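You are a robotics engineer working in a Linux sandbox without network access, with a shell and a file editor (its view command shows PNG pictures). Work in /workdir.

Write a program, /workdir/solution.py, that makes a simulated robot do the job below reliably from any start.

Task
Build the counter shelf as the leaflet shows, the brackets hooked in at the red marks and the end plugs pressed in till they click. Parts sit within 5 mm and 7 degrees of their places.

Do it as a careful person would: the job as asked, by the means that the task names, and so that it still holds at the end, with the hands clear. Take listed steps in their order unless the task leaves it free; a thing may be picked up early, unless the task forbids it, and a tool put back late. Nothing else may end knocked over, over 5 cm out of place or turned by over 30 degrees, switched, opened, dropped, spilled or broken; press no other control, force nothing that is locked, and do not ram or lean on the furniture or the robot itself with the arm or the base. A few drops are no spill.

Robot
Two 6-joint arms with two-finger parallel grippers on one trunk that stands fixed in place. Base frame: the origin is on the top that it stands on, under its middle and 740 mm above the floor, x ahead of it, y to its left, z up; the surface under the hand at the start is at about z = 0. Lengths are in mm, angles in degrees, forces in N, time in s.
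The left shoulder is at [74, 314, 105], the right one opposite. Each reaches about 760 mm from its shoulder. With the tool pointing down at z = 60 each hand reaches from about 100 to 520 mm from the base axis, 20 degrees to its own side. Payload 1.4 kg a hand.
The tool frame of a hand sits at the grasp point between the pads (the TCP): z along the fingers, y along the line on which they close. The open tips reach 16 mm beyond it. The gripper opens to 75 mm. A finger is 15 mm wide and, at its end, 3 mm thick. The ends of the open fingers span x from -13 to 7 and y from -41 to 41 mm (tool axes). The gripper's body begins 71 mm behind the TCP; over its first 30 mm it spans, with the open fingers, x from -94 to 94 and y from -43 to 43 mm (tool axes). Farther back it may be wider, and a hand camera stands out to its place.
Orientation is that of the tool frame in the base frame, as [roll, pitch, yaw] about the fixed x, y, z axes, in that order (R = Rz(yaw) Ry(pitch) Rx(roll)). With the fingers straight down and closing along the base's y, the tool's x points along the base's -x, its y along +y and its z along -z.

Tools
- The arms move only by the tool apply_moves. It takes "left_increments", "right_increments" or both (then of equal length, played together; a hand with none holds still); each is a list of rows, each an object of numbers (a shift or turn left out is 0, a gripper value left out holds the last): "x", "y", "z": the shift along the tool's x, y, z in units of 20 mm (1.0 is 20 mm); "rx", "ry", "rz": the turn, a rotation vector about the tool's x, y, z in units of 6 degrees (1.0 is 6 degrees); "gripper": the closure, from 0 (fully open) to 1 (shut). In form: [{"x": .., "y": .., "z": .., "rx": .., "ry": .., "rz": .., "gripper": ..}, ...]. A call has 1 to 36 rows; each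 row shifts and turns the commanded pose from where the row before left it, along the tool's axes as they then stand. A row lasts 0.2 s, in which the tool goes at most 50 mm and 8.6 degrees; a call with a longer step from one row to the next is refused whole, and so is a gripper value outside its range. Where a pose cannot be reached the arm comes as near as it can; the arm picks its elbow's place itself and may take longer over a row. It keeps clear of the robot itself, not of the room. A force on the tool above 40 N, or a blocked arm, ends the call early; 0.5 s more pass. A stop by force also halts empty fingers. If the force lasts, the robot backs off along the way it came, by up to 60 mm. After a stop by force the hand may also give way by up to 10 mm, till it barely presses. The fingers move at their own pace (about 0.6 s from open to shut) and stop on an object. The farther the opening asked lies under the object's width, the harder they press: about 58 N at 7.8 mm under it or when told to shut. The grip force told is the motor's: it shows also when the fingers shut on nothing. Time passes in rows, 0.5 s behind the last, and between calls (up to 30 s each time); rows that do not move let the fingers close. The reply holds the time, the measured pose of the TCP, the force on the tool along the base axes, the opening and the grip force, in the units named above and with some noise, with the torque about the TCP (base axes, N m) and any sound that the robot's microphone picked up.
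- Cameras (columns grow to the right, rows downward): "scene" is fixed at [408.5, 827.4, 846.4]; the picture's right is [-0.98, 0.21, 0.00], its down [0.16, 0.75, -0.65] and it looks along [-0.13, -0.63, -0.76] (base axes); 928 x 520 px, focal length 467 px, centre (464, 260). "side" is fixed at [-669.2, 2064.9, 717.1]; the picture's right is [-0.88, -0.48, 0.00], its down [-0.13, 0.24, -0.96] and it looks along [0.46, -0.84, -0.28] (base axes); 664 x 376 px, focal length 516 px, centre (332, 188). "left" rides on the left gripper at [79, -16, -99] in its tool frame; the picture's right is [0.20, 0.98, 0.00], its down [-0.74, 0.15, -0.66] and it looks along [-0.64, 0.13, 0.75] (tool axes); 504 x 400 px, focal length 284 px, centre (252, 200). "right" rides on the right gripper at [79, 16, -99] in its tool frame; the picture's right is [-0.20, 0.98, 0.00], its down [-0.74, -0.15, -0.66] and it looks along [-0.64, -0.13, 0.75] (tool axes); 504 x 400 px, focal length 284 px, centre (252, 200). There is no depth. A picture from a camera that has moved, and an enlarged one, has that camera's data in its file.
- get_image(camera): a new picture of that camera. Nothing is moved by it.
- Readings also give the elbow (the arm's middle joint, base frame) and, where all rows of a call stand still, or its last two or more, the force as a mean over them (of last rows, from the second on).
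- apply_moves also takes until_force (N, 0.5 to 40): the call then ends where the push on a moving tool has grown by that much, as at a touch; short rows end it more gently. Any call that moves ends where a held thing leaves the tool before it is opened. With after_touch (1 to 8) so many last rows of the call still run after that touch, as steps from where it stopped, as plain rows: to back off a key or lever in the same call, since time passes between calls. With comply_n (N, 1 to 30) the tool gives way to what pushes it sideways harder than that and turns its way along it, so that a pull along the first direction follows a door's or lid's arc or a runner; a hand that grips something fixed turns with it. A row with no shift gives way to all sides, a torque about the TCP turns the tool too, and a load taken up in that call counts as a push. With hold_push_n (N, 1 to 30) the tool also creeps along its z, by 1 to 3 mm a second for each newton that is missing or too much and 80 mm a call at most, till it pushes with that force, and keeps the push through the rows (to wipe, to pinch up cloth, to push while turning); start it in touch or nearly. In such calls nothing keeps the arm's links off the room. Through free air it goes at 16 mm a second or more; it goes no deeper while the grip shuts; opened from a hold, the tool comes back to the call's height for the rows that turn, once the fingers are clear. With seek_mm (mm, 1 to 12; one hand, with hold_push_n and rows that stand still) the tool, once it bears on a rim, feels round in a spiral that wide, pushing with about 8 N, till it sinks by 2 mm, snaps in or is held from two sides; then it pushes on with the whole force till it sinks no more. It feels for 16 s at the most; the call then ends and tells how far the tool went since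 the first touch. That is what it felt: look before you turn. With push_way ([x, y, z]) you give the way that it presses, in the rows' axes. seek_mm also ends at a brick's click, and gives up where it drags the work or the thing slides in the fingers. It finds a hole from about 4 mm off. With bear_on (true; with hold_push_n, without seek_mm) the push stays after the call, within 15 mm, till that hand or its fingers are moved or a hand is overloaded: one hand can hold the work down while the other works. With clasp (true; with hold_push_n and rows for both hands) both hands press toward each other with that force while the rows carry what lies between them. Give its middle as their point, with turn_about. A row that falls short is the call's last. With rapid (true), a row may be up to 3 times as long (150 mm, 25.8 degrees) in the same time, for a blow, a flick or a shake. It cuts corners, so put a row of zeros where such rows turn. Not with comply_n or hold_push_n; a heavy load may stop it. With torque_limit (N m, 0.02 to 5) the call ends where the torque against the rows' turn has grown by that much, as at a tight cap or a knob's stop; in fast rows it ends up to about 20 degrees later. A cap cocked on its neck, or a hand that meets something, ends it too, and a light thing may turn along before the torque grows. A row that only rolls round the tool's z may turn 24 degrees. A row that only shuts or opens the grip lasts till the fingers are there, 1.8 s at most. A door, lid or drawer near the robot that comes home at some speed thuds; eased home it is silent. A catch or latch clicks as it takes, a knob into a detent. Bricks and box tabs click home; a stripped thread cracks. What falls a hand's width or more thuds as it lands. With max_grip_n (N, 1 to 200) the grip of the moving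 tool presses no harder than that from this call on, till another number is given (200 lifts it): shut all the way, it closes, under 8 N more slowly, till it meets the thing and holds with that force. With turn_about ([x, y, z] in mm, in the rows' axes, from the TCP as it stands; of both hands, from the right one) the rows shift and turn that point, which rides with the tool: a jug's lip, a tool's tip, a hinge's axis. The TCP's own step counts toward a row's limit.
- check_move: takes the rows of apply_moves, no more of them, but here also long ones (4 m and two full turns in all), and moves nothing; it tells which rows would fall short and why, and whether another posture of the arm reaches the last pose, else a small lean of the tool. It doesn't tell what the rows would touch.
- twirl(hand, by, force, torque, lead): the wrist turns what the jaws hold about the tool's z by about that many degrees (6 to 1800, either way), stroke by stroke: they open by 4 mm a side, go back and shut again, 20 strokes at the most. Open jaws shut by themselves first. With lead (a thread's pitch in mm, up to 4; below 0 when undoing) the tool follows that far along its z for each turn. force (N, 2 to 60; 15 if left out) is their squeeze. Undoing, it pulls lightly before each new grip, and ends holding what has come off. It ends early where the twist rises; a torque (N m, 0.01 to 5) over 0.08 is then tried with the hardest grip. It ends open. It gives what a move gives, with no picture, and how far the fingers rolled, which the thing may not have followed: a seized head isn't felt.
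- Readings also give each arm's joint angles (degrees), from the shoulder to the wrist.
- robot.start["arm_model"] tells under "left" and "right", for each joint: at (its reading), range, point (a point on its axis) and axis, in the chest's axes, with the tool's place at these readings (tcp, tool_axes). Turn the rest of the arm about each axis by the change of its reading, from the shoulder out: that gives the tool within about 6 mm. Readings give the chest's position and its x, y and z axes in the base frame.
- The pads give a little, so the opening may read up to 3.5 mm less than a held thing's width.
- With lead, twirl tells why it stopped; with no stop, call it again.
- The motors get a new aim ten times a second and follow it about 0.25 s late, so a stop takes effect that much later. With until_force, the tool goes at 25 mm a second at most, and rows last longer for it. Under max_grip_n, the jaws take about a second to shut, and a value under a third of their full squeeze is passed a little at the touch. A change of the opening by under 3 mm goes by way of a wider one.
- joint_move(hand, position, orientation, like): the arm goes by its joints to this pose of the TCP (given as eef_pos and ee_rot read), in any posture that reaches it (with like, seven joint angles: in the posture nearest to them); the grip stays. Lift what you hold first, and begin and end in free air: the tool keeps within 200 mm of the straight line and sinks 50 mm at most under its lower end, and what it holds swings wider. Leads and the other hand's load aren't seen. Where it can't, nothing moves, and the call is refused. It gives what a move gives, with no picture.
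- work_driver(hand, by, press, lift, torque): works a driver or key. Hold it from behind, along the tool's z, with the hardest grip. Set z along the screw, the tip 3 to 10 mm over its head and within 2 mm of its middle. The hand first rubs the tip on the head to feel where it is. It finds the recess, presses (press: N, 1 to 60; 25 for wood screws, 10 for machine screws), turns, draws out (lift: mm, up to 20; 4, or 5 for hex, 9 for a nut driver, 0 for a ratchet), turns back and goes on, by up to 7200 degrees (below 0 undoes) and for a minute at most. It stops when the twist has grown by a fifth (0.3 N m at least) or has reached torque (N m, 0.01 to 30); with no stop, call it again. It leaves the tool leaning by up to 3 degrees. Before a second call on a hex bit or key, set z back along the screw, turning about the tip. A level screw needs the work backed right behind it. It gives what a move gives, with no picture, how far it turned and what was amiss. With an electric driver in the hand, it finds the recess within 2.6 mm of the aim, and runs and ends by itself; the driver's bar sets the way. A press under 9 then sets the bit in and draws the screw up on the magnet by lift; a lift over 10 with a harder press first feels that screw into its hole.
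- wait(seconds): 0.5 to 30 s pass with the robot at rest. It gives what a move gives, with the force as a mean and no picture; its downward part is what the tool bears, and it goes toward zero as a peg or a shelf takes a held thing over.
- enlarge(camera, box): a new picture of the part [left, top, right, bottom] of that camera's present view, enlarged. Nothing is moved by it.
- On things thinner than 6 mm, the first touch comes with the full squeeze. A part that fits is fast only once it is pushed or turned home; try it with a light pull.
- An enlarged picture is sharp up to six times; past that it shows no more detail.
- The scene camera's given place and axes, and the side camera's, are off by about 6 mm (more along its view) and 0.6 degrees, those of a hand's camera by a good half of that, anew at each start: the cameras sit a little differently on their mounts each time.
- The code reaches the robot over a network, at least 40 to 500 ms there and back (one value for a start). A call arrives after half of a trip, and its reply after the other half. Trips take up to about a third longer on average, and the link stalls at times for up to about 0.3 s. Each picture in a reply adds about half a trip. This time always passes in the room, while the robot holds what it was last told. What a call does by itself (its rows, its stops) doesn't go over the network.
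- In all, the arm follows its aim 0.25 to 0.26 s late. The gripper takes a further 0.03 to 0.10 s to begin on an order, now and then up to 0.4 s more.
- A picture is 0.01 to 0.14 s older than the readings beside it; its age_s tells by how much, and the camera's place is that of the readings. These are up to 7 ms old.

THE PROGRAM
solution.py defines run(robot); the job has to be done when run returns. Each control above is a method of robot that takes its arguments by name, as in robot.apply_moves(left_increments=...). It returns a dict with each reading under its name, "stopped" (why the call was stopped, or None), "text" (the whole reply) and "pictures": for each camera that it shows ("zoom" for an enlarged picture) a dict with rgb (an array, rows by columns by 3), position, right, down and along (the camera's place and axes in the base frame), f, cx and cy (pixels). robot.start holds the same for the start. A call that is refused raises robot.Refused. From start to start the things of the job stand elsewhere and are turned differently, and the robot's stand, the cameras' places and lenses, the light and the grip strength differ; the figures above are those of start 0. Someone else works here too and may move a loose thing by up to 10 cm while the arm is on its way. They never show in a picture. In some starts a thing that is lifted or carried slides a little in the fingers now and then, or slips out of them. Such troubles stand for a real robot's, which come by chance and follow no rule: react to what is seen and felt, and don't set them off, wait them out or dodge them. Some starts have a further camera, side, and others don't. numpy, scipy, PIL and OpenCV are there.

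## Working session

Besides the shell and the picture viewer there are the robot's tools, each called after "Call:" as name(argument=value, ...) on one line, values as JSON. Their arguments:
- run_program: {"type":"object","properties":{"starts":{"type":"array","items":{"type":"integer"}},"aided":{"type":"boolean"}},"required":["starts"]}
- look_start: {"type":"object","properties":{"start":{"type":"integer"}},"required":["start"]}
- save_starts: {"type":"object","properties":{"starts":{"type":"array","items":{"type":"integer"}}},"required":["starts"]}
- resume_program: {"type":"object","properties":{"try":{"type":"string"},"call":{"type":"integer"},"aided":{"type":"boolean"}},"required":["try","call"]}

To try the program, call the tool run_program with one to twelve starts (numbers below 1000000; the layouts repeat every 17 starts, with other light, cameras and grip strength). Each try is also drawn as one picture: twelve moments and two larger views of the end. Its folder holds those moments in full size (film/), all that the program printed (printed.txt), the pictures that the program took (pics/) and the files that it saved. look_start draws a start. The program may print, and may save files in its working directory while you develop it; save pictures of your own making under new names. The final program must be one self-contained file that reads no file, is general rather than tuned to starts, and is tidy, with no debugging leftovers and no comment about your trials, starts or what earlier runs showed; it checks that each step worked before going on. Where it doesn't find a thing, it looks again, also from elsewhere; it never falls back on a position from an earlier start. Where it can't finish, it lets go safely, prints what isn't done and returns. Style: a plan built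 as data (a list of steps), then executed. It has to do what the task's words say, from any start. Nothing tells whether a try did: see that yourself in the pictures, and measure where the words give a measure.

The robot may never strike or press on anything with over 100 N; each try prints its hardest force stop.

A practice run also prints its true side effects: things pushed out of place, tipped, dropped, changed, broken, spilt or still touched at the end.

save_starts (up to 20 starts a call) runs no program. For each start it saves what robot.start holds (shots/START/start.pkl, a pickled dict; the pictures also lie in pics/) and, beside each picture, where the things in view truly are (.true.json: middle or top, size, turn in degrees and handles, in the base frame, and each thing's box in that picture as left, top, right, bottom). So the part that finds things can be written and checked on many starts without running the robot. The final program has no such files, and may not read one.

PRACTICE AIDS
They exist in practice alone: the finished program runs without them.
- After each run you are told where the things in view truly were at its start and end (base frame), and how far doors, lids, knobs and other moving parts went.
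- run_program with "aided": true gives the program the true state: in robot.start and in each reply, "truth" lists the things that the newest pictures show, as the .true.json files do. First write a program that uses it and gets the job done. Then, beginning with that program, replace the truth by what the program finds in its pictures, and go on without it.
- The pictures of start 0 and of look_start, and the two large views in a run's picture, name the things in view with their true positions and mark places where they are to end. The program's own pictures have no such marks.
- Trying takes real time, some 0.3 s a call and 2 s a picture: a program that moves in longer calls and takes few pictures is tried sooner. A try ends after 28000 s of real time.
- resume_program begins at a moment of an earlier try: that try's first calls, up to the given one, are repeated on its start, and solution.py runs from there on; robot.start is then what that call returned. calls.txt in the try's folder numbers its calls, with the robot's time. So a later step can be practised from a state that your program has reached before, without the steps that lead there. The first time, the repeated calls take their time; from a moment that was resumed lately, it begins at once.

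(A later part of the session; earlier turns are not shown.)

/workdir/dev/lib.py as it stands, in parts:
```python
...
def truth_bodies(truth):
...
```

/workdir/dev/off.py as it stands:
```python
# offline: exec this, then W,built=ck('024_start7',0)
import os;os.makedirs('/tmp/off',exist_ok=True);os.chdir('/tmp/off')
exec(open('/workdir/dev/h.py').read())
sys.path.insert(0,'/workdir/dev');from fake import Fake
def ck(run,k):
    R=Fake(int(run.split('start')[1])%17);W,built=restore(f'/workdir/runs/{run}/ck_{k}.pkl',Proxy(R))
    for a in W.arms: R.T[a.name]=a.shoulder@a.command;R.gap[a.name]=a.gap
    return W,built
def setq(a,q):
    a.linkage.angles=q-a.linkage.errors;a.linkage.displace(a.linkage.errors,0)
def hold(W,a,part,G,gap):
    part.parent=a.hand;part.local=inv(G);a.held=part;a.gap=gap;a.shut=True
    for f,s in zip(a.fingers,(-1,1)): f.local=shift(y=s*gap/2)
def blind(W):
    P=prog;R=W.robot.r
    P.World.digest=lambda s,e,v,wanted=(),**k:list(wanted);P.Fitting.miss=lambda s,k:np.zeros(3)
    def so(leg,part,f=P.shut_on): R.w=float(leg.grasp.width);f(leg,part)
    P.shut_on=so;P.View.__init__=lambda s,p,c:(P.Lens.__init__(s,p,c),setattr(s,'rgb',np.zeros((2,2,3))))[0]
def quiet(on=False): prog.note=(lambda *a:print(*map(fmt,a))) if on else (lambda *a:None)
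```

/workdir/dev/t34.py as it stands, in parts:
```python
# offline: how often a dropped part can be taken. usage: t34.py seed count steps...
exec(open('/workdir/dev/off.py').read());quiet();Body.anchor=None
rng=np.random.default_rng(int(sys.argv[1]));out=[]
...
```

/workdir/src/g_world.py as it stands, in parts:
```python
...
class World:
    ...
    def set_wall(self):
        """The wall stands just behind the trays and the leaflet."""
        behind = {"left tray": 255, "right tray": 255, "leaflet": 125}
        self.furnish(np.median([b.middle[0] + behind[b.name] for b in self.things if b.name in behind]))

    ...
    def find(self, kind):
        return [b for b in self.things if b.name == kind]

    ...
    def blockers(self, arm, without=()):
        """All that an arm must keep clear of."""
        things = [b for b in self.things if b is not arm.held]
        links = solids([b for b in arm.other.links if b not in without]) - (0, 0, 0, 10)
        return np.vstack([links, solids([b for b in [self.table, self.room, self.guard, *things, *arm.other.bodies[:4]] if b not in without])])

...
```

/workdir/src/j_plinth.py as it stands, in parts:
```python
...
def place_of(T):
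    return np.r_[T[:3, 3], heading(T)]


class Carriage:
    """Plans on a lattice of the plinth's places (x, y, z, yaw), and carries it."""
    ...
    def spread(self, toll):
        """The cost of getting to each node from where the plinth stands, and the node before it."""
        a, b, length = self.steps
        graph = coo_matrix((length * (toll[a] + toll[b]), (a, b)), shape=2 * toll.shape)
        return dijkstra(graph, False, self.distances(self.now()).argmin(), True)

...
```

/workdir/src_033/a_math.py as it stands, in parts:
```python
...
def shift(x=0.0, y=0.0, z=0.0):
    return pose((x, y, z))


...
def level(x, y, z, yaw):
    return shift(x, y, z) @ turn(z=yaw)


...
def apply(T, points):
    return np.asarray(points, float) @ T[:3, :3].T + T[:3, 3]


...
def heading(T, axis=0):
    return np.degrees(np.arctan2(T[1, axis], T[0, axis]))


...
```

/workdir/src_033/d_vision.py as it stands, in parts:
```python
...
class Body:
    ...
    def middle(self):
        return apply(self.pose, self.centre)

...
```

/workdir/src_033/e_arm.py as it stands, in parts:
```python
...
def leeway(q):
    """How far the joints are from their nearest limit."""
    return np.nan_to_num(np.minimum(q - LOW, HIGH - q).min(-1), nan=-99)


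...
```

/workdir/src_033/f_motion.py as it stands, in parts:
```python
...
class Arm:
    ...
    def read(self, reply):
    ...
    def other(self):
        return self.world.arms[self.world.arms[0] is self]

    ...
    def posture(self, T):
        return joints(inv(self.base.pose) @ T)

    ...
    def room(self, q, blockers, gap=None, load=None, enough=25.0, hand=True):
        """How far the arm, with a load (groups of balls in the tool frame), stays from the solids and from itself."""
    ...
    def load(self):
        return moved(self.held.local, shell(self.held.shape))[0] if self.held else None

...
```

```bash
cd /workdir; export OMP_NUM_THREADS=1; cat src/c_parts.py | sed -n 1,118p; cat > /tmp/t2.py <<'EOF'
exec(open('/workdir/dev/off.py').read());quiet()
W,built=ck('033_start134',0)
for b in truth_bodies(json.load(open('/workdir/shots/truth15.json'))): W.add(b.name,shift(1.5,0,0)@b.pose,(1,.3))
if not W.find('leaflet'): W.add('leaflet',level(469.8,-30.8,0,-88),(1,1))
W.set_wall();(p,)=W.find('plinth')
for b in W.things: print(b.name,b.middle.round(),round(heading(b.pose)),apply(b.pose,b.shape.corners)[:,2].max().round())
C=Carriage(W,p);print(len(C.holds.pose))
R=C.room.reshape([len(a) for a in C.AXES])
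for j,yaw in enumerate(C.AXES[3]):
    if yaw%15==0 and (abs(yaw)<=60 or abs(yaw)>=120):
        print('yaw',yaw)
        for k in range(4):
            print('  z%2d'%C.AXES[2][k],''.join('#' if R[:,i,k,j].max()<0 else '+' if R[:,i,k,j].max()<5 else '.' for i in range(36)))
EOF
python3 /tmp/t2.py 2>&1 | cut -c1-150
```

```text
# ---------------------------------------------------------------------------
# The kit. In the finished shelf x runs along it, y to its back and z up
# ---------------------------------------------------------------------------

SOCKET_X, SOCKET_Y, PLINTH_TOP = 120.0, 55.0, 17.5
PEG_X, HOLE_Y, BOARD = 85.0, -38.0, 9.2


def plinth_shape():
    pieces, marks = [(box(170, 85, (0, PLINTH_TOP)), WOOD, 1)], []
    for x in (-SOCKET_X, SOCKET_X):
        socket = layers((18.5, 15.35, PLINTH_TOP), (18.5, 15.35, 66.1), (17.4, 14.25, 68.6))
        pieces.append((socket + (x, SOCKET_Y, 0), GREY, 0))
        marks.append((patch(14.4, 11.4, (68.6, 68.6)) + (x, SOCKET_Y, 0), (0, 0, 1), None))
    return Shape(pieces, marks)


def upright_shape():
    """Its origin is the middle of its foot."""
    marks = [(patch(10.6, 7.6, (280, 280)), (0, 0, 1), None)]
    for s in (-1, 1):
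        marks += [(patch((3.3 * s, 7.7 * s), (-10, -10), (z, z + 18)), (0, -1, 0), None) for z in range(62, 223, 32)]
        for z in (62, 190):
            marks += [(patch((8.1 * s, 13.1 * s), (-10, -10), (z, z + 50)), (0, -1, 0), RED),
                      (patch((13.1 * s, 13.1 * s), (-10, 4), (z, z + 50)), (s, 0, 0), RED)]
    return Shape([(layers((11.5, 8.5, 0), (13.1, 10, 3), (13.1, 10, 280)), GREY, 0)], marks)


def bracket_shape():
    """Its origin is the top of its heel."""
    pieces = [(prism((-6.8, 6.8), [(0, 0), (0, -48), (-12, -48), (-106, -14), (-106, 0)]), GREY, 0),
              (box(6.8, (-106, -100), (0, 6)), GREY, 0)]
    hook = [(3.7, -2), (8, -2), (9.5, -3.5), (9.5, -12.4), (8, -13.9), (5.2, -13.9), (3.7, -12.4)]
    for z, x in itertools.product((0, -32), ((4.2, 6.8), (-6.8, -4.2))):
        pieces += [(box(x, (0, 3.7), (z - 8, z - 2)), GREY, 0), (prism(x, hook) + (0, 0, z), GREY, 0)]
    return Shape(pieces)


def board_shape():
    """Its origin is the middle of its underside."""
    pieces, marks = [(box(160, 48, (0, BOARD)), WOOD, 0.5)], []
    for s in (-1, 1):
        pieces.append((layers((4, (-28, 30), 0), (2, (-26, 28), -6)) + (106 * s, 0, 0), WOOD, 0))
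        marks += [(ring(PEG_X * s, HOLE_Y, z, 4.2), (0, 0, z - 5), None) for z in (0, BOARD)]
    return Shape(pieces, marks)


def rail_shape():
    """Its origin is the middle of its underside."""
    pieces = [(box(120, 6, (0, 20)), GREEN, 1)]
    for x in (-PEG_X, PEG_X):
        pieces += [(np.vstack([ring(x, 0, 0, 3.2, 6), ring(x, 0, -4.5, 3.2, 6)]), GREEN, 0),
                   (np.vstack([ring(x, 0, -4.5, 3.2, 6), ring(x, 0, -8, 1.5, 6)]), GREEN, 0)]
    return Shape(pieces)


def plug_shape():
    """Its origin is the middle of its head's underside."""
    return Shape([(box(12.9, 9.9, (0, 14)), GREY, 1.5), (layers((9.5, 6.5, 0), (9.5, 6.5, -8), (8.3, 5.3, -10)), GREY, 0)])


def tray_shape(side):
    """Its y runs away from the robot; side is 1 for the left tray and -1 for the right one."""
    boxes = [box(110, 170, (0, 8))]
    for s in (-1, 1):
        boxes += [box((107 * s, 110 * s), 170, (8, 15)), box(107, (167 * s, 170 * s), (8, 15)),
                  box((25 + 3.6 * s, 25 + 7.4 * s), (-80, 120), (8, 18)), box((-95, -61), (95 * s, 105 * s), (8, 18)),
                  box((78 + 5.5 * s, 78 + 9.3 * s), 60, (8, 30))]
        boxes += [box((-25 + 7.2 * s, -25 + 11 * s), (y - 53, y - 23), (8, 28)) for y in (0, 155)]
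    boxes += [box((-34, -16), (y - 136, y - 124), (8, 41)) for y in (0, 155)]
    return Shape([(corners * (-side, 1, 1), GREY, 0.7) for corners in boxes])


def leaflet_shape():
    return Shape([(prism((-210, 210), [(-96.5, 0), (96.5, 0), (39, 265), (37, 265)]), GREY, 0)])


SHAPES = {"plinth": plinth_shape(), "upright": upright_shape(), "bracket": bracket_shape(), "board": board_shape(),
          "rail": rail_shape(), "plug": plug_shape(), "left tray": tray_shape(1), "right tray": tray_shape(-1),
          "leaflet": leaflet_shape()}


FLIPS = {"board": [shift(z=BOARD / 2) @ turn(x=x) @ turn(z=z) @ shift(z=-BOARD / 2) for x in (0, 180) for z in (0, 180)],
         "rail": [np.eye(4), shift(z=20) @ turn(x=180)]}
TRAYS = ("left tray", "right tray")
FIXTURES = ("plinth", *TRAYS, "leaflet")


def grid(*ranges):
    return np.array(list(itertools.product(*map(np.atleast_1d, ranges))), float)


# weight: N; grips: (axis to close along, width, points for the pads); flats: (way to close along, width, middle, height) for
# pinching it where it lies flat; turns: about z, those that leave it the same; keys: the points that must line up, to
# within slack; way: its offsets from its place, from free air on, each with the push (N) at its end and how near to it
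# the keys must come; caught: from this near to its place it would drag the shelf along if pulled out
Part = collections.namedtuple("Part", "weight grips flats turns keys slack way caught", defaults=[(), (0,), None, None, None, 0])
PARTS = {
    "plinth": Part(7, [(axis, width, grid((-SOCKET_X, SOCKET_X), SOCKET_Y, 52)) for axis, width in ((0, 37), (1, 30.7))]),
    "upright": Part(2.2, [(0, 26.2, grid(0, 0, range(80, 221, 20))), (1, 20, grid(0, 0, range(80, 221, 35)))], (), (0,),
                    grid((-13, 13), 0, (0, 30)), (1.5, 1.5, 7),
                    [((0, 0, 62), 0, 0), ((0, 0, 38), (0, 0, -0.5), 8), ((0, 0, 0), (0, 0, -4), 3.5)], 36),
    "bracket": Part(0.7, [(0, 13.6, grid(0, range(-96, -5, 10), (-6, -13))), (2, 48, grid((-7, 0, 7), (-7, -4), -24))],
                    [((0, 0.17, 0.98), 52.3 + 0.362 * y, (0, y, -26.2 - 0.181 * y), 13.6) for y in range(-90, -19, 10)], (0,),
                    grid(0, 9, (-8, -40)), (0.7, 3, 1.8),
                    [((0, -15, 9), 0, 0), ((0, 0, 9), (0, 1, 0), 4), ((0, 0, 0), (0, 0.5, -4), 3)]),
    "board": Part(1.8, [(2, BOARD, np.vstack([grid(range(-75, 76, 25), (-34, -24, 24, 34), 4.6), grid((-145, 145), (-34, -15, 10), 4.6)]))],
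                  (), (0,), grid((-120, 120), (-48, 48), 0), (2.5, 3, 5),
                  [((0, -7, 17), 0, 0), ((0, 0, 15), (0, 1.3, 0), 7), ((0, 0, 0), (0, 1.2, -2.5), 3.8)]),
    "rail": Part(0.5, [(1, 12, grid(range(-60, 61, 20), 0, (12, 15))), (2, 20, grid(range(-50, 51, 25), (-7, 0, 7), 10))],
                 [((0, 0, 1), 20, (x, 0, 10), 12) for x in (-55, 0, 55)], (0, 180),
                 grid((-PEG_X, PEG_X), 0, -8), (1.3, 1.3, 3.5),
                 [((0, 0, 14), 0, 0), ((0, 0, 0), (0, 0, -3), 2.5)]),
    "plug": Part(0.1, [(0, 25.8, grid(0, (-3, 0, 3), (9, 12, 15))), (1, 19.8, grid((-4, 0, 4), 0, (9, 12, 15))),
                       (0, 19, grid(0, 0, -13)), (1, 13, grid(0, 0, -13))], (), (0, 180),
                 grid((-8, 8), 0, -10), (1.1, 1.1, 3),
                 [((0, 0, 15), 0, 0), ((0, 0, 2), (0, 0, -2), 4)]),
}
plinth [192. -20.  35.] 75 69.0
upright [332. 230.  28.] -90 38.0
bracket [264. 283.  35.] -90 62.0
bracket [420. 283.  35.] -90 62.0
board [332. 390.  56.] -180 104.0
rail [344. 485.   6.] 153 12.0
upright [ 332. -292.   28.] -90 38.0
bracket [ 264. -346.   35.] -91 62.0
bracket [ 418. -348.   35.] -90 62.0
board [ 330. -453.   56.] 0 104.0
rail [ 352. -397.   24.] 0 38.0
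plug [226. 343.  20.] -37 32.0
plug [ 164. -499.   12.] 140 24.0
left tray [332. 308.  21.] -90 42.0
right tray [ 332. -372.   21.] -90 42.0
leaflet [470. -31. 132.] -88 265.0
56
yaw -180.0
  z 0 ##+..+##############################
  z30 ##+....+##################++########
  z50 ##......+++++++++++++####+....+#####
  z74 ##............................+#####
yaw -165.0
  z 0 ####+...+###########################
  z30 ####+....###########################
  z50 ####+....+##############+++..+######
  z74 ####......+++++++++++++..........###
yaw -150.0
  z 0 #######++..+########################
  z30 #######+....+#######################
  z50 #######+....+############+##########
  z74 #####+.......+++###+++++...........#
yaw -135.0
  z 0 ######++.......+####################
  z30 #####+..........+###################
  z50 ####+............+##################
  z74 ###+..............+++++++........###
yaw -120.0
  z 0 ########.........###################
  z30 ######+............#################
  z50 ####...................+############
  z74 ###+............................+###
yaw -60.0
  z 0 ##########+..........++#############
  z30 #########................###########
  z50 ##++.......................#########
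  z74 .............................+######
yaw -45.0
  z 0 #################+.....+############
  z30 ###############+.........+##########
  z50 ###+....+#####+............+########
  z74 .........+++++..............+#######
yaw -30.0
  z 0 #####################+..+###########
  z30 #######+############+...+###########
  z50 #+.......###########+....###########
  z74 ..........++++###+++.....++#########
yaw -15.0
  z 0 ########################+.##########
  z30 ####++++################....########
  z50 ........+++#############....+#######
  z74 ...........+++++++++++++....+#######
yaw 0.0
  z 0 ##+..+##############################
  z30 ##+....+##################++########
  z50 ##......+++++++++++++####+....+#####
  z74 ##............................+#####
yaw 15.0
  z 0 ####+...+###########################
  z30 ####+....###########################
  z50 ####+....+##############+++..+######
  z74 ####......+++++++++++++..........###
yaw 30.0
  z 0 #######++..+########################
  z30 #######+....+#######################
  z50 #######+....+############+##########
  z74 #####+.......+++###+++++...........#
yaw 45.0
  z 0 ######++.......+####################
  z30 #####+..........+###################
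  z50 ####+............+##################
  z74 ###+..............+++++++........###
yaw 60.0
  z 0 ########.........###################
  z30 ######+............#################
  z50 ####...................+############
  z74 ###+............................+###
yaw 120.0
  z 0 ##########+..........++#############
  z30 #########................###########
  z50 ##++.......................#########
  z74 .............................+######
yaw 135.0
  z 0 #################+.....+############
  z30 ###############+.........+##########
  z50 ###+....+#####+............+########
  z74 .........+++++..............+#######
yaw 150.0
  z 0 #####################+..+###########
  z30 #######+############+...+###########
  z50 #+.......###########+....###########
  z74 ..........++++###+++.....++#########
yaw 165.0
  z 0 ########################+.##########
  z30 ####++++################....########
  z50 ........+++#############....+#######
  z74 ...........+++++++++++++....+#######
```

```bash
cd /workdir; export OMP_NUM_THREADS=1; cat src/f_motion.py
```

```text
class Failed(Exception):
    """A step didn't work."""


class Barred(Failed):
    """The robot can't make a move."""


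class Lost(Exception):
    """A thing isn't where it was."""


class Arm:
    """One arm: where it is, where it may go, and the calls that move it."""

    def __init__(self, world, name, side):
        self.world, self.name, self.side = world, name, side
        self.shoulder = shift(60, 300 * side, 105.1)
        self.base = Body("base", None, self.shoulder @ shift(1.3, -1.3, -1.2) @ turn(y=-0.96))
        self.links = [Body("link", Shape([rod_piece(*r[1:]) for r in rods(side) if r[0] == k]), parent=self.base) for k in range(5)]
        self.linkage = Linkage(self.base, self.links)
        self.hand = Body(name + " hand", PALM, parent=self.linkage)
        self.fingers = [Body("finger", FINGERS[s], parent=self.hand) for s in (-1, 1)]
        self.wrist = Body("link", Shape([rod_piece(*r[1:]) for r in rods(side) if r[0] == 6]), parent=self.hand)
        self.balls = {}
        for link, a, b, radius in rods(side)[1:]:
            centres = np.linspace(a, b, 2 + int(norm(np.subtract(a, b)) / (0.8 * radius)))
            self.balls.setdefault(link, []).extend([*c, radius] for c in centres)
        self.balls = {link: grouped(np.array(balls, float)) for link, balls in self.balls.items()}
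        self.held, self.rough, self.shut, self.adrift = None, False, False, False
        self.motors, self.command, self.bias, self.carrying = None, None, np.zeros(6), np.zeros(3)
        self.rest = np.array([30 * side, -35, 90, 60, 0, 0.0])
        self.tremor = np.array([side, 1, -1, 1, side, side])
        start, belief = world.robot.start, world.belief
        self.read(start)
        picture = start["pictures"][name]
        self.camera = Body(name, None, inv(self.shoulder @ self.reading) @ camera_pose(picture), self.hand)
        self.lens = Lens(picture, self.camera)
        belief.loosen(self.base, (3.5, 2, 2, 0.25, 0.3, 0.25))
        belief.loosen(self.linkage, (0.3, 0.3, 0.3, 0.5, 1.3, 1.6))
        belief.loosen(self.hand, (0.7, 0.25))
        belief.loosen(self.camera, (3.8, 0.35))
        shared = np.zeros(len(belief.cov))
        shared[belief.own(self.base)][[0, 2]], shared[belief.own(self.linkage)][3] = (13, -2.5), 3.5
        belief.cov += np.outer(shared, shared)

    def read(self, reply):
        self.reading = inv(self.shoulder) @ shift(*reply[self.name + "_eef_pos"]) @ turn(*reply[self.name + "_ee_rot"])
        told, exact = reply[self.name + "_joint angles"], joints(self.reading)
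        told = np.array([-self.side * told[0], told[1], told[3], told[4], self.side * (told[5] - 90), -self.side * told[6]])
        self.motors = exact if abs(exact - told).max() < 0.3 else told
        self.gap, self.force = reply[self.name + "_finger_gap"], np.array(reply[self.name + "_ft_force"])
        if self.command is None:
            self.command = self.reading
        lag = ((self.motors - self.commanded) / friction(self.motors)).clip(-1, 1)
        self.linkage.angles = self.motors + FLEX * gravity(link_frames(self.motors)[0]) + BACKLASH * lag
        self.linkage.displace(self.linkage.errors, 0)
        for finger, s in zip(self.fingers, (-1, 1)):
            finger.local = shift(y=s * self.gap / 2)

    def stirred(self, before):
        """After a move from a posture: what was known of the hand's own small error fades."""
        keep = np.exp(-self.sweep(self.motors, before) / 250) * 0.93
        self.hand.local = blend(np.eye(4), self.hand.local, keep)
        self.world.belief.loosen(self.hand, np.sqrt(1 - keep ** 2) * np.array([0.7, 0.25]), keep=keep)
        if self.held:
            self.world.belief.loosen(self.held, (0.4, 0.05, 0.4, 0.1, 0.5, 0.1), self.hand.pose)

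    @property
    def q(self):
        return self.linkage.angles + self.linkage.errors

    @property
    def commanded(self):
        """The motor angles that the robot was last told."""
        q = joints(self.command)
        return q if np.isfinite(q).all() else self.motors

    @property
    def bodies(self):
        return [self.hand, self.wrist, *self.fingers, *self.links]

    @property
    def other(self):
        return self.world.arms[self.world.arms[0] is self]

    def hand_at(self, T, gap):
        """The hand's bodies as they would stand at a pose."""
        places = [T, T] + [T @ shift(y=s * min(gap, 75) / 2) for s in (-1, 1)]
        return [Body(b.name, b.shape, place) for b, place in zip(self.bodies, places)]

    def ghost(self, q, gap=None):
        """The arm's bodies as they would stand in a posture."""
        frames = self.base.pose @ link_frames(q)[0]
        return self.hand_at(frames[6], self.gap if gap is None else gap) + [Body(b.name, b.shape, T) for b, T in zip(self.links, frames)]

    def posture(self, T):
        return joints(inv(self.base.pose) @ T)

    def leeway(self, q):
        return leeway(q - self.linkage.errors)

    def hand_balls(self, gap):
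        fingers = [moved(shift(y=s * min(gap, 75) / 2), shell(FINGERS[s]))[0] for s in (-1, 1)]
        return np.vstack([self.balls[6], shell(PALM), *fingers])

    def room(self, q, blockers, gap=None, load=None, enough=25.0, hand=True):
        """How far the arm, with a load (groups of balls in the tool frame), stays from the solids and from itself."""
        frames = self.base.pose @ link_frames(q)
        hand = self.hand_balls(self.gap if gap is None else gap) if hand else self.balls[6]
        hand = hand if load is None else np.vstack([hand, load])
        rooms = [clearance(hand, frames[:, 6], blockers, enough)]
        rooms += [clearance(self.balls[k], frames[:, k], blockers, enough) for k in range(1, 5)]
        rooms += [(clearance(balls, np.linalg.solve(frames[:, k], frames[:, 6]), self.links[k].shape.planes) - 5) * enough / 13
                  for k, balls in enumerate((hand, hand, load)) if balls is not None]
        rooms.append(clearance(hand, frames[:, 6], FEET.planes) * enough / 13)
        return np.min(rooms, 0)

    def apart(self, q, ghost, gap, enough=40.0):
        """How far the arm stays from the other arm's ghost; links count as bulkier than they are, as the robot wants."""
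        frames = self.base.pose @ link_frames(q)
        balls = self.hand_balls(gap)
        rooms = [clearance(balls, frames[:, 6], solids(ghost[:4]), enough), clearance(balls, frames[:, 6], solids(ghost[4:]), enough + 22) - 22]
        return np.min(rooms + [clearance(self.balls[k], frames[:, k], solids(ghost), enough + 22) - 22 for k in range(1, 5)], 0)

    def empty(self):
        """Whether the fingers have shut on nothing."""
        return self.gap < 5

    def load(self):
        return moved(self.held.local, shell(self.held.shape))[0] if self.held else None

    def sweep(self, a, b):
        """About how far (mm) the fastest point of the arm goes between postures."""
        return norm((b - a) * (8, 8, 6, 4.5, 3.5, 3.5 if self.held else 2))

    def height(self, q, load):
        """The lowest point of the hand and its load."""
        balls = np.vstack([self.hand_balls(self.gap)] + ([] if load is None else [load])).reshape(-1, 4)
        T = self.base.pose @ tool_pose(q)
        return (T[:, 2, :3] @ balls[:, :3].T - balls[:, 3]).min(1) + T[:, 2, 3]

    def way_out(self, start, margin):
        """Postures that lead out of a tight place by the roomiest small steps."""
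        blockers, load, path = self.world.blockers(self), self.load(), [start]
        for _ in range(30):
            steps = RANDOM.standard_normal((80, 6)) * (1, 1, 1.3, 1.8, 2.2, 3) + 1.5 * (path[-1] - path[-2:][0])
            q = path[-1] + 12 * steps / self.sweep(steps, 0)[:, None]
            room = self.room(q, blockers, None, load, margin + 3) - 99 * ~(leeway(joints(tool_pose(q - self.linkage.errors))) > 1)
            k = (room + 0.1 * self.sweep(q, start) + 0.15 * self.height(q, load)).argmax()
            if room[k] < 0:
                break
            path.append(q[k])
            if room[k] > margin:
                break
        return path

    def route(self, goal, margin):
        """Postures from the present one to the goal."""
        path = self.connect(self.q, goal, margin, 200)
        for _ in range(2):
            if not path:
                head, tail = (self.way_out(q, margin) for q in (self.q, goal))
                path = self.connect(head[-1], tail[-1], margin, 500)
                path = path and head[:-1] + path + tail[-2::-1]
        if not path:
            raise Failed(f"no free way for the {self.name} arm")
        return path

    def connect(self, start, goal, margin, attempts, high=100):
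        """Postures from one to another, joined by free straight stretches that keep high; or None."""
        blockers, load = self.world.blockers(self), self.load()
        ends, lows = self.room([start, goal], blockers, None, load, margin + 3), self.height([start, goal], load)

        def free(a, b):
            q = np.linspace(a, b, 2 + int(self.sweep(a, b) / 12))[1:]
            gone = np.column_stack([self.sweep(q, start), self.sweep(q, goal)])
            bad = self.room(q, blockers, None, load, margin + 3) < np.minimum(margin, (ends + 0.1 * gone).min(1) - 1.5)
            bad |= self.height(q, load) < np.minimum(high, (lows + 0.15 * gone).min(1) - 12)
            bad |= np.isnan(joints(tool_pose(q - self.linkage.errors))[:, 1])
            return q[:np.append(bad, True).argmax()], len(q)

        def joined(a, b):
            q, count = free(a, b)
            return len(q) == count

        if joined(start, goal):
            return [start, goal]
        trees = [[[start]], [[goal]]]
        for attempt in range(attempts):
            target = start + RANDOM.random() * (goal - start) + (0, -15, -10, 0, 0, 0)
            target = target + RANDOM.standard_normal(6) * (15 + attempt / 10)
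            if attempt % 3 == 2:
                tree = trees[1 - attempt % 2]
                target = tree[RANDOM.integers(len(tree))][-1] + RANDOM.standard_normal(6) * (5, 5, 6, 9, 9, 12)
            target = np.clip(target, LOW + 4 + self.linkage.errors, HIGH - 4 + self.linkage.errors)
            found = []
            for tree in (trees if attempt % 2 else trees[::-1]):
                branch = tree[self.sweep(np.array([b[-1] for b in tree]), target).argmin()]
                q, count = free(branch[-1], target)
                if not len(q):
                    break
                tree += [branch + [p] for p in q[::-1][::10]][::-1]
                found.append(len(q) == count)
                target = q[-1]
            if found[1:] == [True]:
                break
        else:
            return None
        path = trees[0][-1] + trees[1][-1][-2::-1]
        for _ in range(14):
            i, j = sorted(RANDOM.integers(len(path) - 1, size=2))
            a, b = (path[k] + RANDOM.random() * (path[k + 1] - path[k]) for k in (i, j))
            if i < j and joined(a, b):
                path = path[:i + 1] + [a, b] + path[j + 1:]
        return path

    def led(self, aims):
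        """The aims, with each joint led by as much as it will trail."""
        lead, result = self.commanded - self.motors, []
        limits = np.linspace(friction(aims[0]), friction(aims[-1]), len(aims))
        for q, step, limit in zip(aims, np.diff(aims, axis=0, prepend=aims[:1]), limits):
            lead = (lead + 2 * step).clip(-limit, limit)
            result.append(q + lead)
        return np.array(result)

    def paced(self, path, mm=35.0, degrees=7.0):
        """The aims for a path, easing in and out, and slow where it is tight."""
        counts = [2 + int(self.sweep(a, b) / 6) for a, b in zip(path, path[1:])]
        postures, aims = (np.vstack(list(map(np.linspace, q, q[1:], counts))) for q in (path, [self.aim(q) for q in path]))
        q = self.led(aims)
        T = tool_pose(q)
        turned = norm(rotvec(T[1:, :3, :3] @ T[:-1, :3, :3].transpose(0, 2, 1)))
        steps = np.max([norm(np.diff(T[:, :3, 3], axis=0)) / mm, turned / degrees, abs(np.diff(q, axis=0)).max(1) / 11], 0)
        steps *= np.interp(self.room(postures[1:], self.world.blockers(self), load=self.load()), (6, 20), (3.5, 1))
        done = np.r_[0, np.cumsum(steps + 1e-9)]
        pace = np.ones(int(np.ceil(done[-1] + 2.2)))
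        pace[[1, -2]], pace[[0, -1]] = 0.65, 0.25
        return np.column_stack([np.interp(np.cumsum(pace) / pace.sum() * done[-1], done, column) for column in q.T])

    def aim(self, q, push=0):
        """The motor angles to command for a posture, bearing the load and pushing at its middle, else at the TCP."""
        frames = link_frames(q)[0]
        point = apply(frames[6] @ self.held.local, self.held.centre) if self.held else frames[6, :3, 3]
        bearing = torques(frames, point, (0, 0, PARTS[self.held.name].weight if self.held else 0))
        pushing = torques(frames, point, np.broadcast_to(push, 3))
        return q - self.linkage.errors - (FLEX + DROOP) * gravity(frames) + GIVE * bearing + (GIVE + FLEX) * pushing

    def rows(self, aims):
        """The rows that command these motor angles, one after the other."""
        rows = []
        for T in tool_pose(np.clip(aims, LOW - 0.8, HIGH + 0.8)):
            step, self.command = inv(self.command) @ T, T
            rows.append(dict(zip(("x", "y", "z", "rx", "ry", "rz"), np.r_[step[:3, 3] / 20, rotvec(step) / 6].tolist())))
        return rows

    def stand_off(self, T):
        """A pose near T, and in a straight line from it, that leaves room for a coarse move."""
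        lengths, ways = np.array([5, 10, 16, 24, 32, 44, 58, 74]), unit(grid(*[(0, -1, 1)] * 3))
        ways = np.vstack([ways, -T[:3, 2]])
        q = self.posture(np.array([[shift(*way * length) @ T for way in ways] for length in lengths]))
        within = self.leeway(q) > 1.5
        room = np.full(within.shape, -99.0)
        room[within] = self.room(q[within], self.world.blockers(self), load=self.load())
        score = np.where(np.minimum.accumulate(room) > room[0, 0] - 0.5, np.minimum(room, 21), -99) - 0.06 * lengths[:, None]
        length, way = np.unravel_index(score.argmax(), score.shape)
        return self.base.pose @ tool_pose(q[length, way]) if score.max() > max(room[0, 0], 0) + 1.5 else T

    def go(self, goal):
        """Moves to a posture by a free way. It may end some millimetres off."""
        if self.room(self.q, self.world.blockers(self), load=self.load())[0] < 14:
            with contextlib.suppress(Barred):
                self.glide(self.stand_off(self.hand.pose), pace=4, strength=1.6, fade=4)
        for margin in (22, 30, 40):
            with contextlib.suppress(*[Barred] * (margin < 40)):
                self.world.play({self: self.paced(self.route(goal, margin))})
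                break
        self.bias *= 0.4
        if self.adrift:
            self.realign()

    def within_range(self, q):
        """The posture nearest to q that the joints allow; the other joints keep the tool's place."""
        over = q - np.clip(q, LOW + self.linkage.errors, HIGH + self.linkage.errors)
        if not abs(over).max() < 8:
            raise Barred(f"out of the {self.name} arm's reach")
        if over.any():
            frames = link_frames(q)[0]
            J = np.linalg.solve(screws(frames[6]), joint_screws(frames)) * np.repeat((1, 1.5), 3)[:, None]
            q = q - over + np.linalg.lstsq(J * (over == 0), J @ over, rcond=None)[0]
        return q

    def line(self, T, push=0, pace=3.0, strength=2.6, fade=10, tremor=1.0):
        """The aims for a straight move that ends with a push. A fading tremor keeps the joints from sticking."""
        start = self.hand.pose
        way = difference(start, T)
        count = int(max(norm(way[:3]), 3 * norm(way[3:])) / pace) + 1
        q = self.posture(np.array([blend(start, T, (k + 1) / count) for k in range(count)]) @ inv(self.hand.local))
        q = np.array([self.within_range(p) for p in q])
        aims, limit = np.array([self.aim(p, self.carrying) for p in q]), friction(q[-1])
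        lead = (1 - 0.4 * tremor) * np.clip(q - self.q, -limit, limit)
        pushing = np.linspace(aims[-1], self.aim(q[-1], self.carrying + push), 5 if np.any(push) else 1)
        aims = np.vstack([aims + lead, pushing[1:], pushing[[-1] * (fade + 1)]])
        size = tremor * np.r_[np.full(len(aims) - fade - 1, min(2.0, strength)), np.linspace(strength, 0.9, fade), 0]
        return aims + self.bias + (size * (-1) ** np.arange(len(aims))[::-1])[:, None] * self.tremor * limit

    def glide(self, T, **options):
        """Moves straight to a pose, with less tremor where there is no room for it. Gives how far off it ends."""
        for tremor in (1.0, 0.6, 0.0):
            with contextlib.suppress(*[Barred] * (tremor > 0)):
                self.world.play({self: self.line(T, tremor=tremor, **options)}, rapid=True)
                return difference(self.hand.pose, T)

    def hover(self, T, **options):
        """Glides to a pose in free air, and aims the better from now on for how far off it ends."""
        miss = self.glide(T, **options)
        self.learn(T)
        return miss

    def learn(self, T, share=0.45):
        off = np.nan_to_num(self.posture(T @ inv(self.hand.local)) - self.q)
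        self.bias = np.clip(0.9 * self.bias + share * off, -2.5, 2.5)

    def set_gap(self, gap):
        if gap == 0 or self.shut or abs(self.gap - gap) > 2:
            self.shut = gap == 0
            if self.sweep(self.commanded, self.aim(self.q)) > 12:
                with contextlib.suppress(Barred):
                    self.world.play({self: self.aim(self.q)[None]}, rapid=True)
            self.world.call("apply_moves", **{self.name + "_increments": [{"gripper": 1 - min(gap, 75) / 75}]})

    def pinch_air(self):
        """Shuts the empty fingers, to press with them."""
        self.set_gap(0)
        self.shut = False

    def realign(self):
        """In free air, makes the robot's commanded pose and the one kept here the same again."""
        command = tool_pose(np.clip(self.aim(self.q), LOW + 1, HIGH - 1))
        T = self.shoulder @ command
        angles = Rotation.from_matrix(T[:3, :3]).as_euler("xyz", degrees=True)
        with contextlib.suppress(Barred):
            if not self.world.call("joint_move", hand=self.name, position=T[:3, 3].tolist(), orientation=angles.tolist())["stopped"]:
                self.command, self.adrift = command, False
```

```bash
cd /workdir; export OMP_NUM_THREADS=1; cat > /tmp/t2.py <<'EOF'
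exec(open('/workdir/dev/off.py').read());quiet()
W,built=ck('033_start134',0)
for b in truth_bodies(json.load(open('/workdir/shots/truth15.json'))): W.add(b.name,shift(1.5,0,0)@b.pose,(1,.3))
if not W.find('leaflet'): W.add('leaflet',level(469.8,-30.8,0,-88),(1,1))
W.set_wall();(p,)=W.find('plinth')
p.pose=level(175,-105.9,0,15.1)
C=Carriage(W,p);H=C.holds
path=C.path(C.goal,C.spread(C.toll)[1]);poses=path[np.linspace(0,len(path)-1,4+len(path)//8).astype(int)]
print([place_of(T).round().astype(int).tolist() for T in poses])
for arm in W.arms:
    bl=W.blockers(arm,[p,*arm.other.bodies]);print(arm.name)
    for k,G in enumerate(H.pose):
        q=arm.posture(poses@G);s=arm.leeway(q)
        if (s>0).sum()>len(s)-4:
            r=arm.room(q,bl,H.width[k]);g=[arm.room(arm.posture(np.array([T@G@shift(z=-b) for b in (0,17,34)])),bl,H.width[k]+18).min() for T in poses[[0,-1]]]
            print(k,G[0,3].round(),G[:3,2].round(1),G[:3,0].round(1),H.width[k],'slack',s.min().round(),s.argmin(),'room',r.min().round(),r.argmin(),np.round(g))
EOF
python3 /tmp/t2.py 2>&1 | cut -c1-450
```

```text
[[175, -106, 0, 15], [180, -110, 30, 15], [184, -131, 30, 7], [189, -152, 30, 0], [196, -156, 47, -8], [200, -156, 50, -28], [200, -137, 50, -39], [208, -132, 50, -51], [222, -130, 50, -60], [224, -93, 50, -60], [218, -70, 37, -60], [218, -51, 30, -67], [218, -20, 30, -74], [223, -12, 30, -90], [244, -12, 30, -90], [264, -12, 30, -90], [272, 0, 0, -90]]
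left
28 -123.0 [ 0.5  0.  -0.9] [-0.9  0.  -0.5] 30.7 slack -2.0 1 room -42.0 5 [-5. 25.]
30 -122.0 [ 0.3  0.  -0.9] [-0.9  0.  -0.3] 30.7 slack 5.0 1 room -25.0 5 [-4. 25.]
32 -121.0 [ 0.2  0.  -1. ] [-1.   0.  -0.2] 30.7 slack 10.0 1 room -6.0 5 [-2. 25.]
34 -120.0 [ 0.  0. -1.] [-1.  0. -0.] 30.7 slack 9.0 4 room 6.0 0 [-1. 25.]
36 -119.0 [-0.2  0.  -1. ] [-1.   0.   0.2] 30.7 slack -2.0 8 room 7.0 0 [ 2. 25.]
42 117.0 [ 0.5  0.  -0.9] [-0.9  0.  -0.5] 30.7 slack -99.0 8 room 25.0 0 [25. 25.]
right
9 -120.0 [ 0.   0.2 -1. ] [ 0.  -1.  -0.2] 37.0 slack -99.0 15 room -25.0 0 [-25.  25.]
11 -120.0 [ 0.   0.3 -0.9] [ 0.  -0.9 -0.3] 37.0 slack 10.0 15 room -9.0 0 [-10.  25.]
13 -120.0 [ 0.   0.5 -0.9] [ 0.  -0.9 -0.5] 37.0 slack 21.0 15 room -29.0 3 [-33.  25.]
19 120.0 [ 0.  -0.2 -1. ] [ 0.  -1.   0.2] 37.0 slack 2.0 9 room -7.0 16 [25. -7.]
21 120.0 [ 0. -0. -1.] [ 0. -1.  0.] 37.0 slack 13.0 9 room 8.0 16 [25.  8.]
23 120.0 [ 0.   0.2 -1. ] [ 0.  -1.  -0.2] 37.0 slack 21.0 4 room 25.0 16 [25. 25.]
25 120.0 [ 0.   0.3 -0.9] [ 0.  -0.9 -0.3] 37.0 slack 28.0 4 room 25.0 0 [25. 25.]
27 120.0 [ 0.   0.5 -0.9] [ 0.  -0.9 -0.5] 37.0 slack 36.0 4 room 25.0 0 [25. 25.]
37 -119.0 [-0.2  0.  -1. ] [ 1.   0.  -0.2] 30.7 slack -99.0 15 room 5.0 0 [-1. 25.]
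39 -118.0 [-0.3  0.  -0.9] [ 0.9  0.  -0.3] 30.7 slack 9.0 1 room 5.0 0 [-2. 25.]
41 -117.0 [-0.5  0.  -0.9] [ 0.9  0.  -0.5] 30.7 slack -1.0 1 room 6.0 0 [ 0. 25.]
48 120.0 [ 0.  0. -1.] [-1.  0. -0.] 30.7 slack -2.0 13 room 25.0 5 [25. 25.]
50 121.0 [-0.2  0.  -1. ] [-1.   0.   0.2] 30.7 slack 3.0 1 room 10.0 5 [25. 25.]
```

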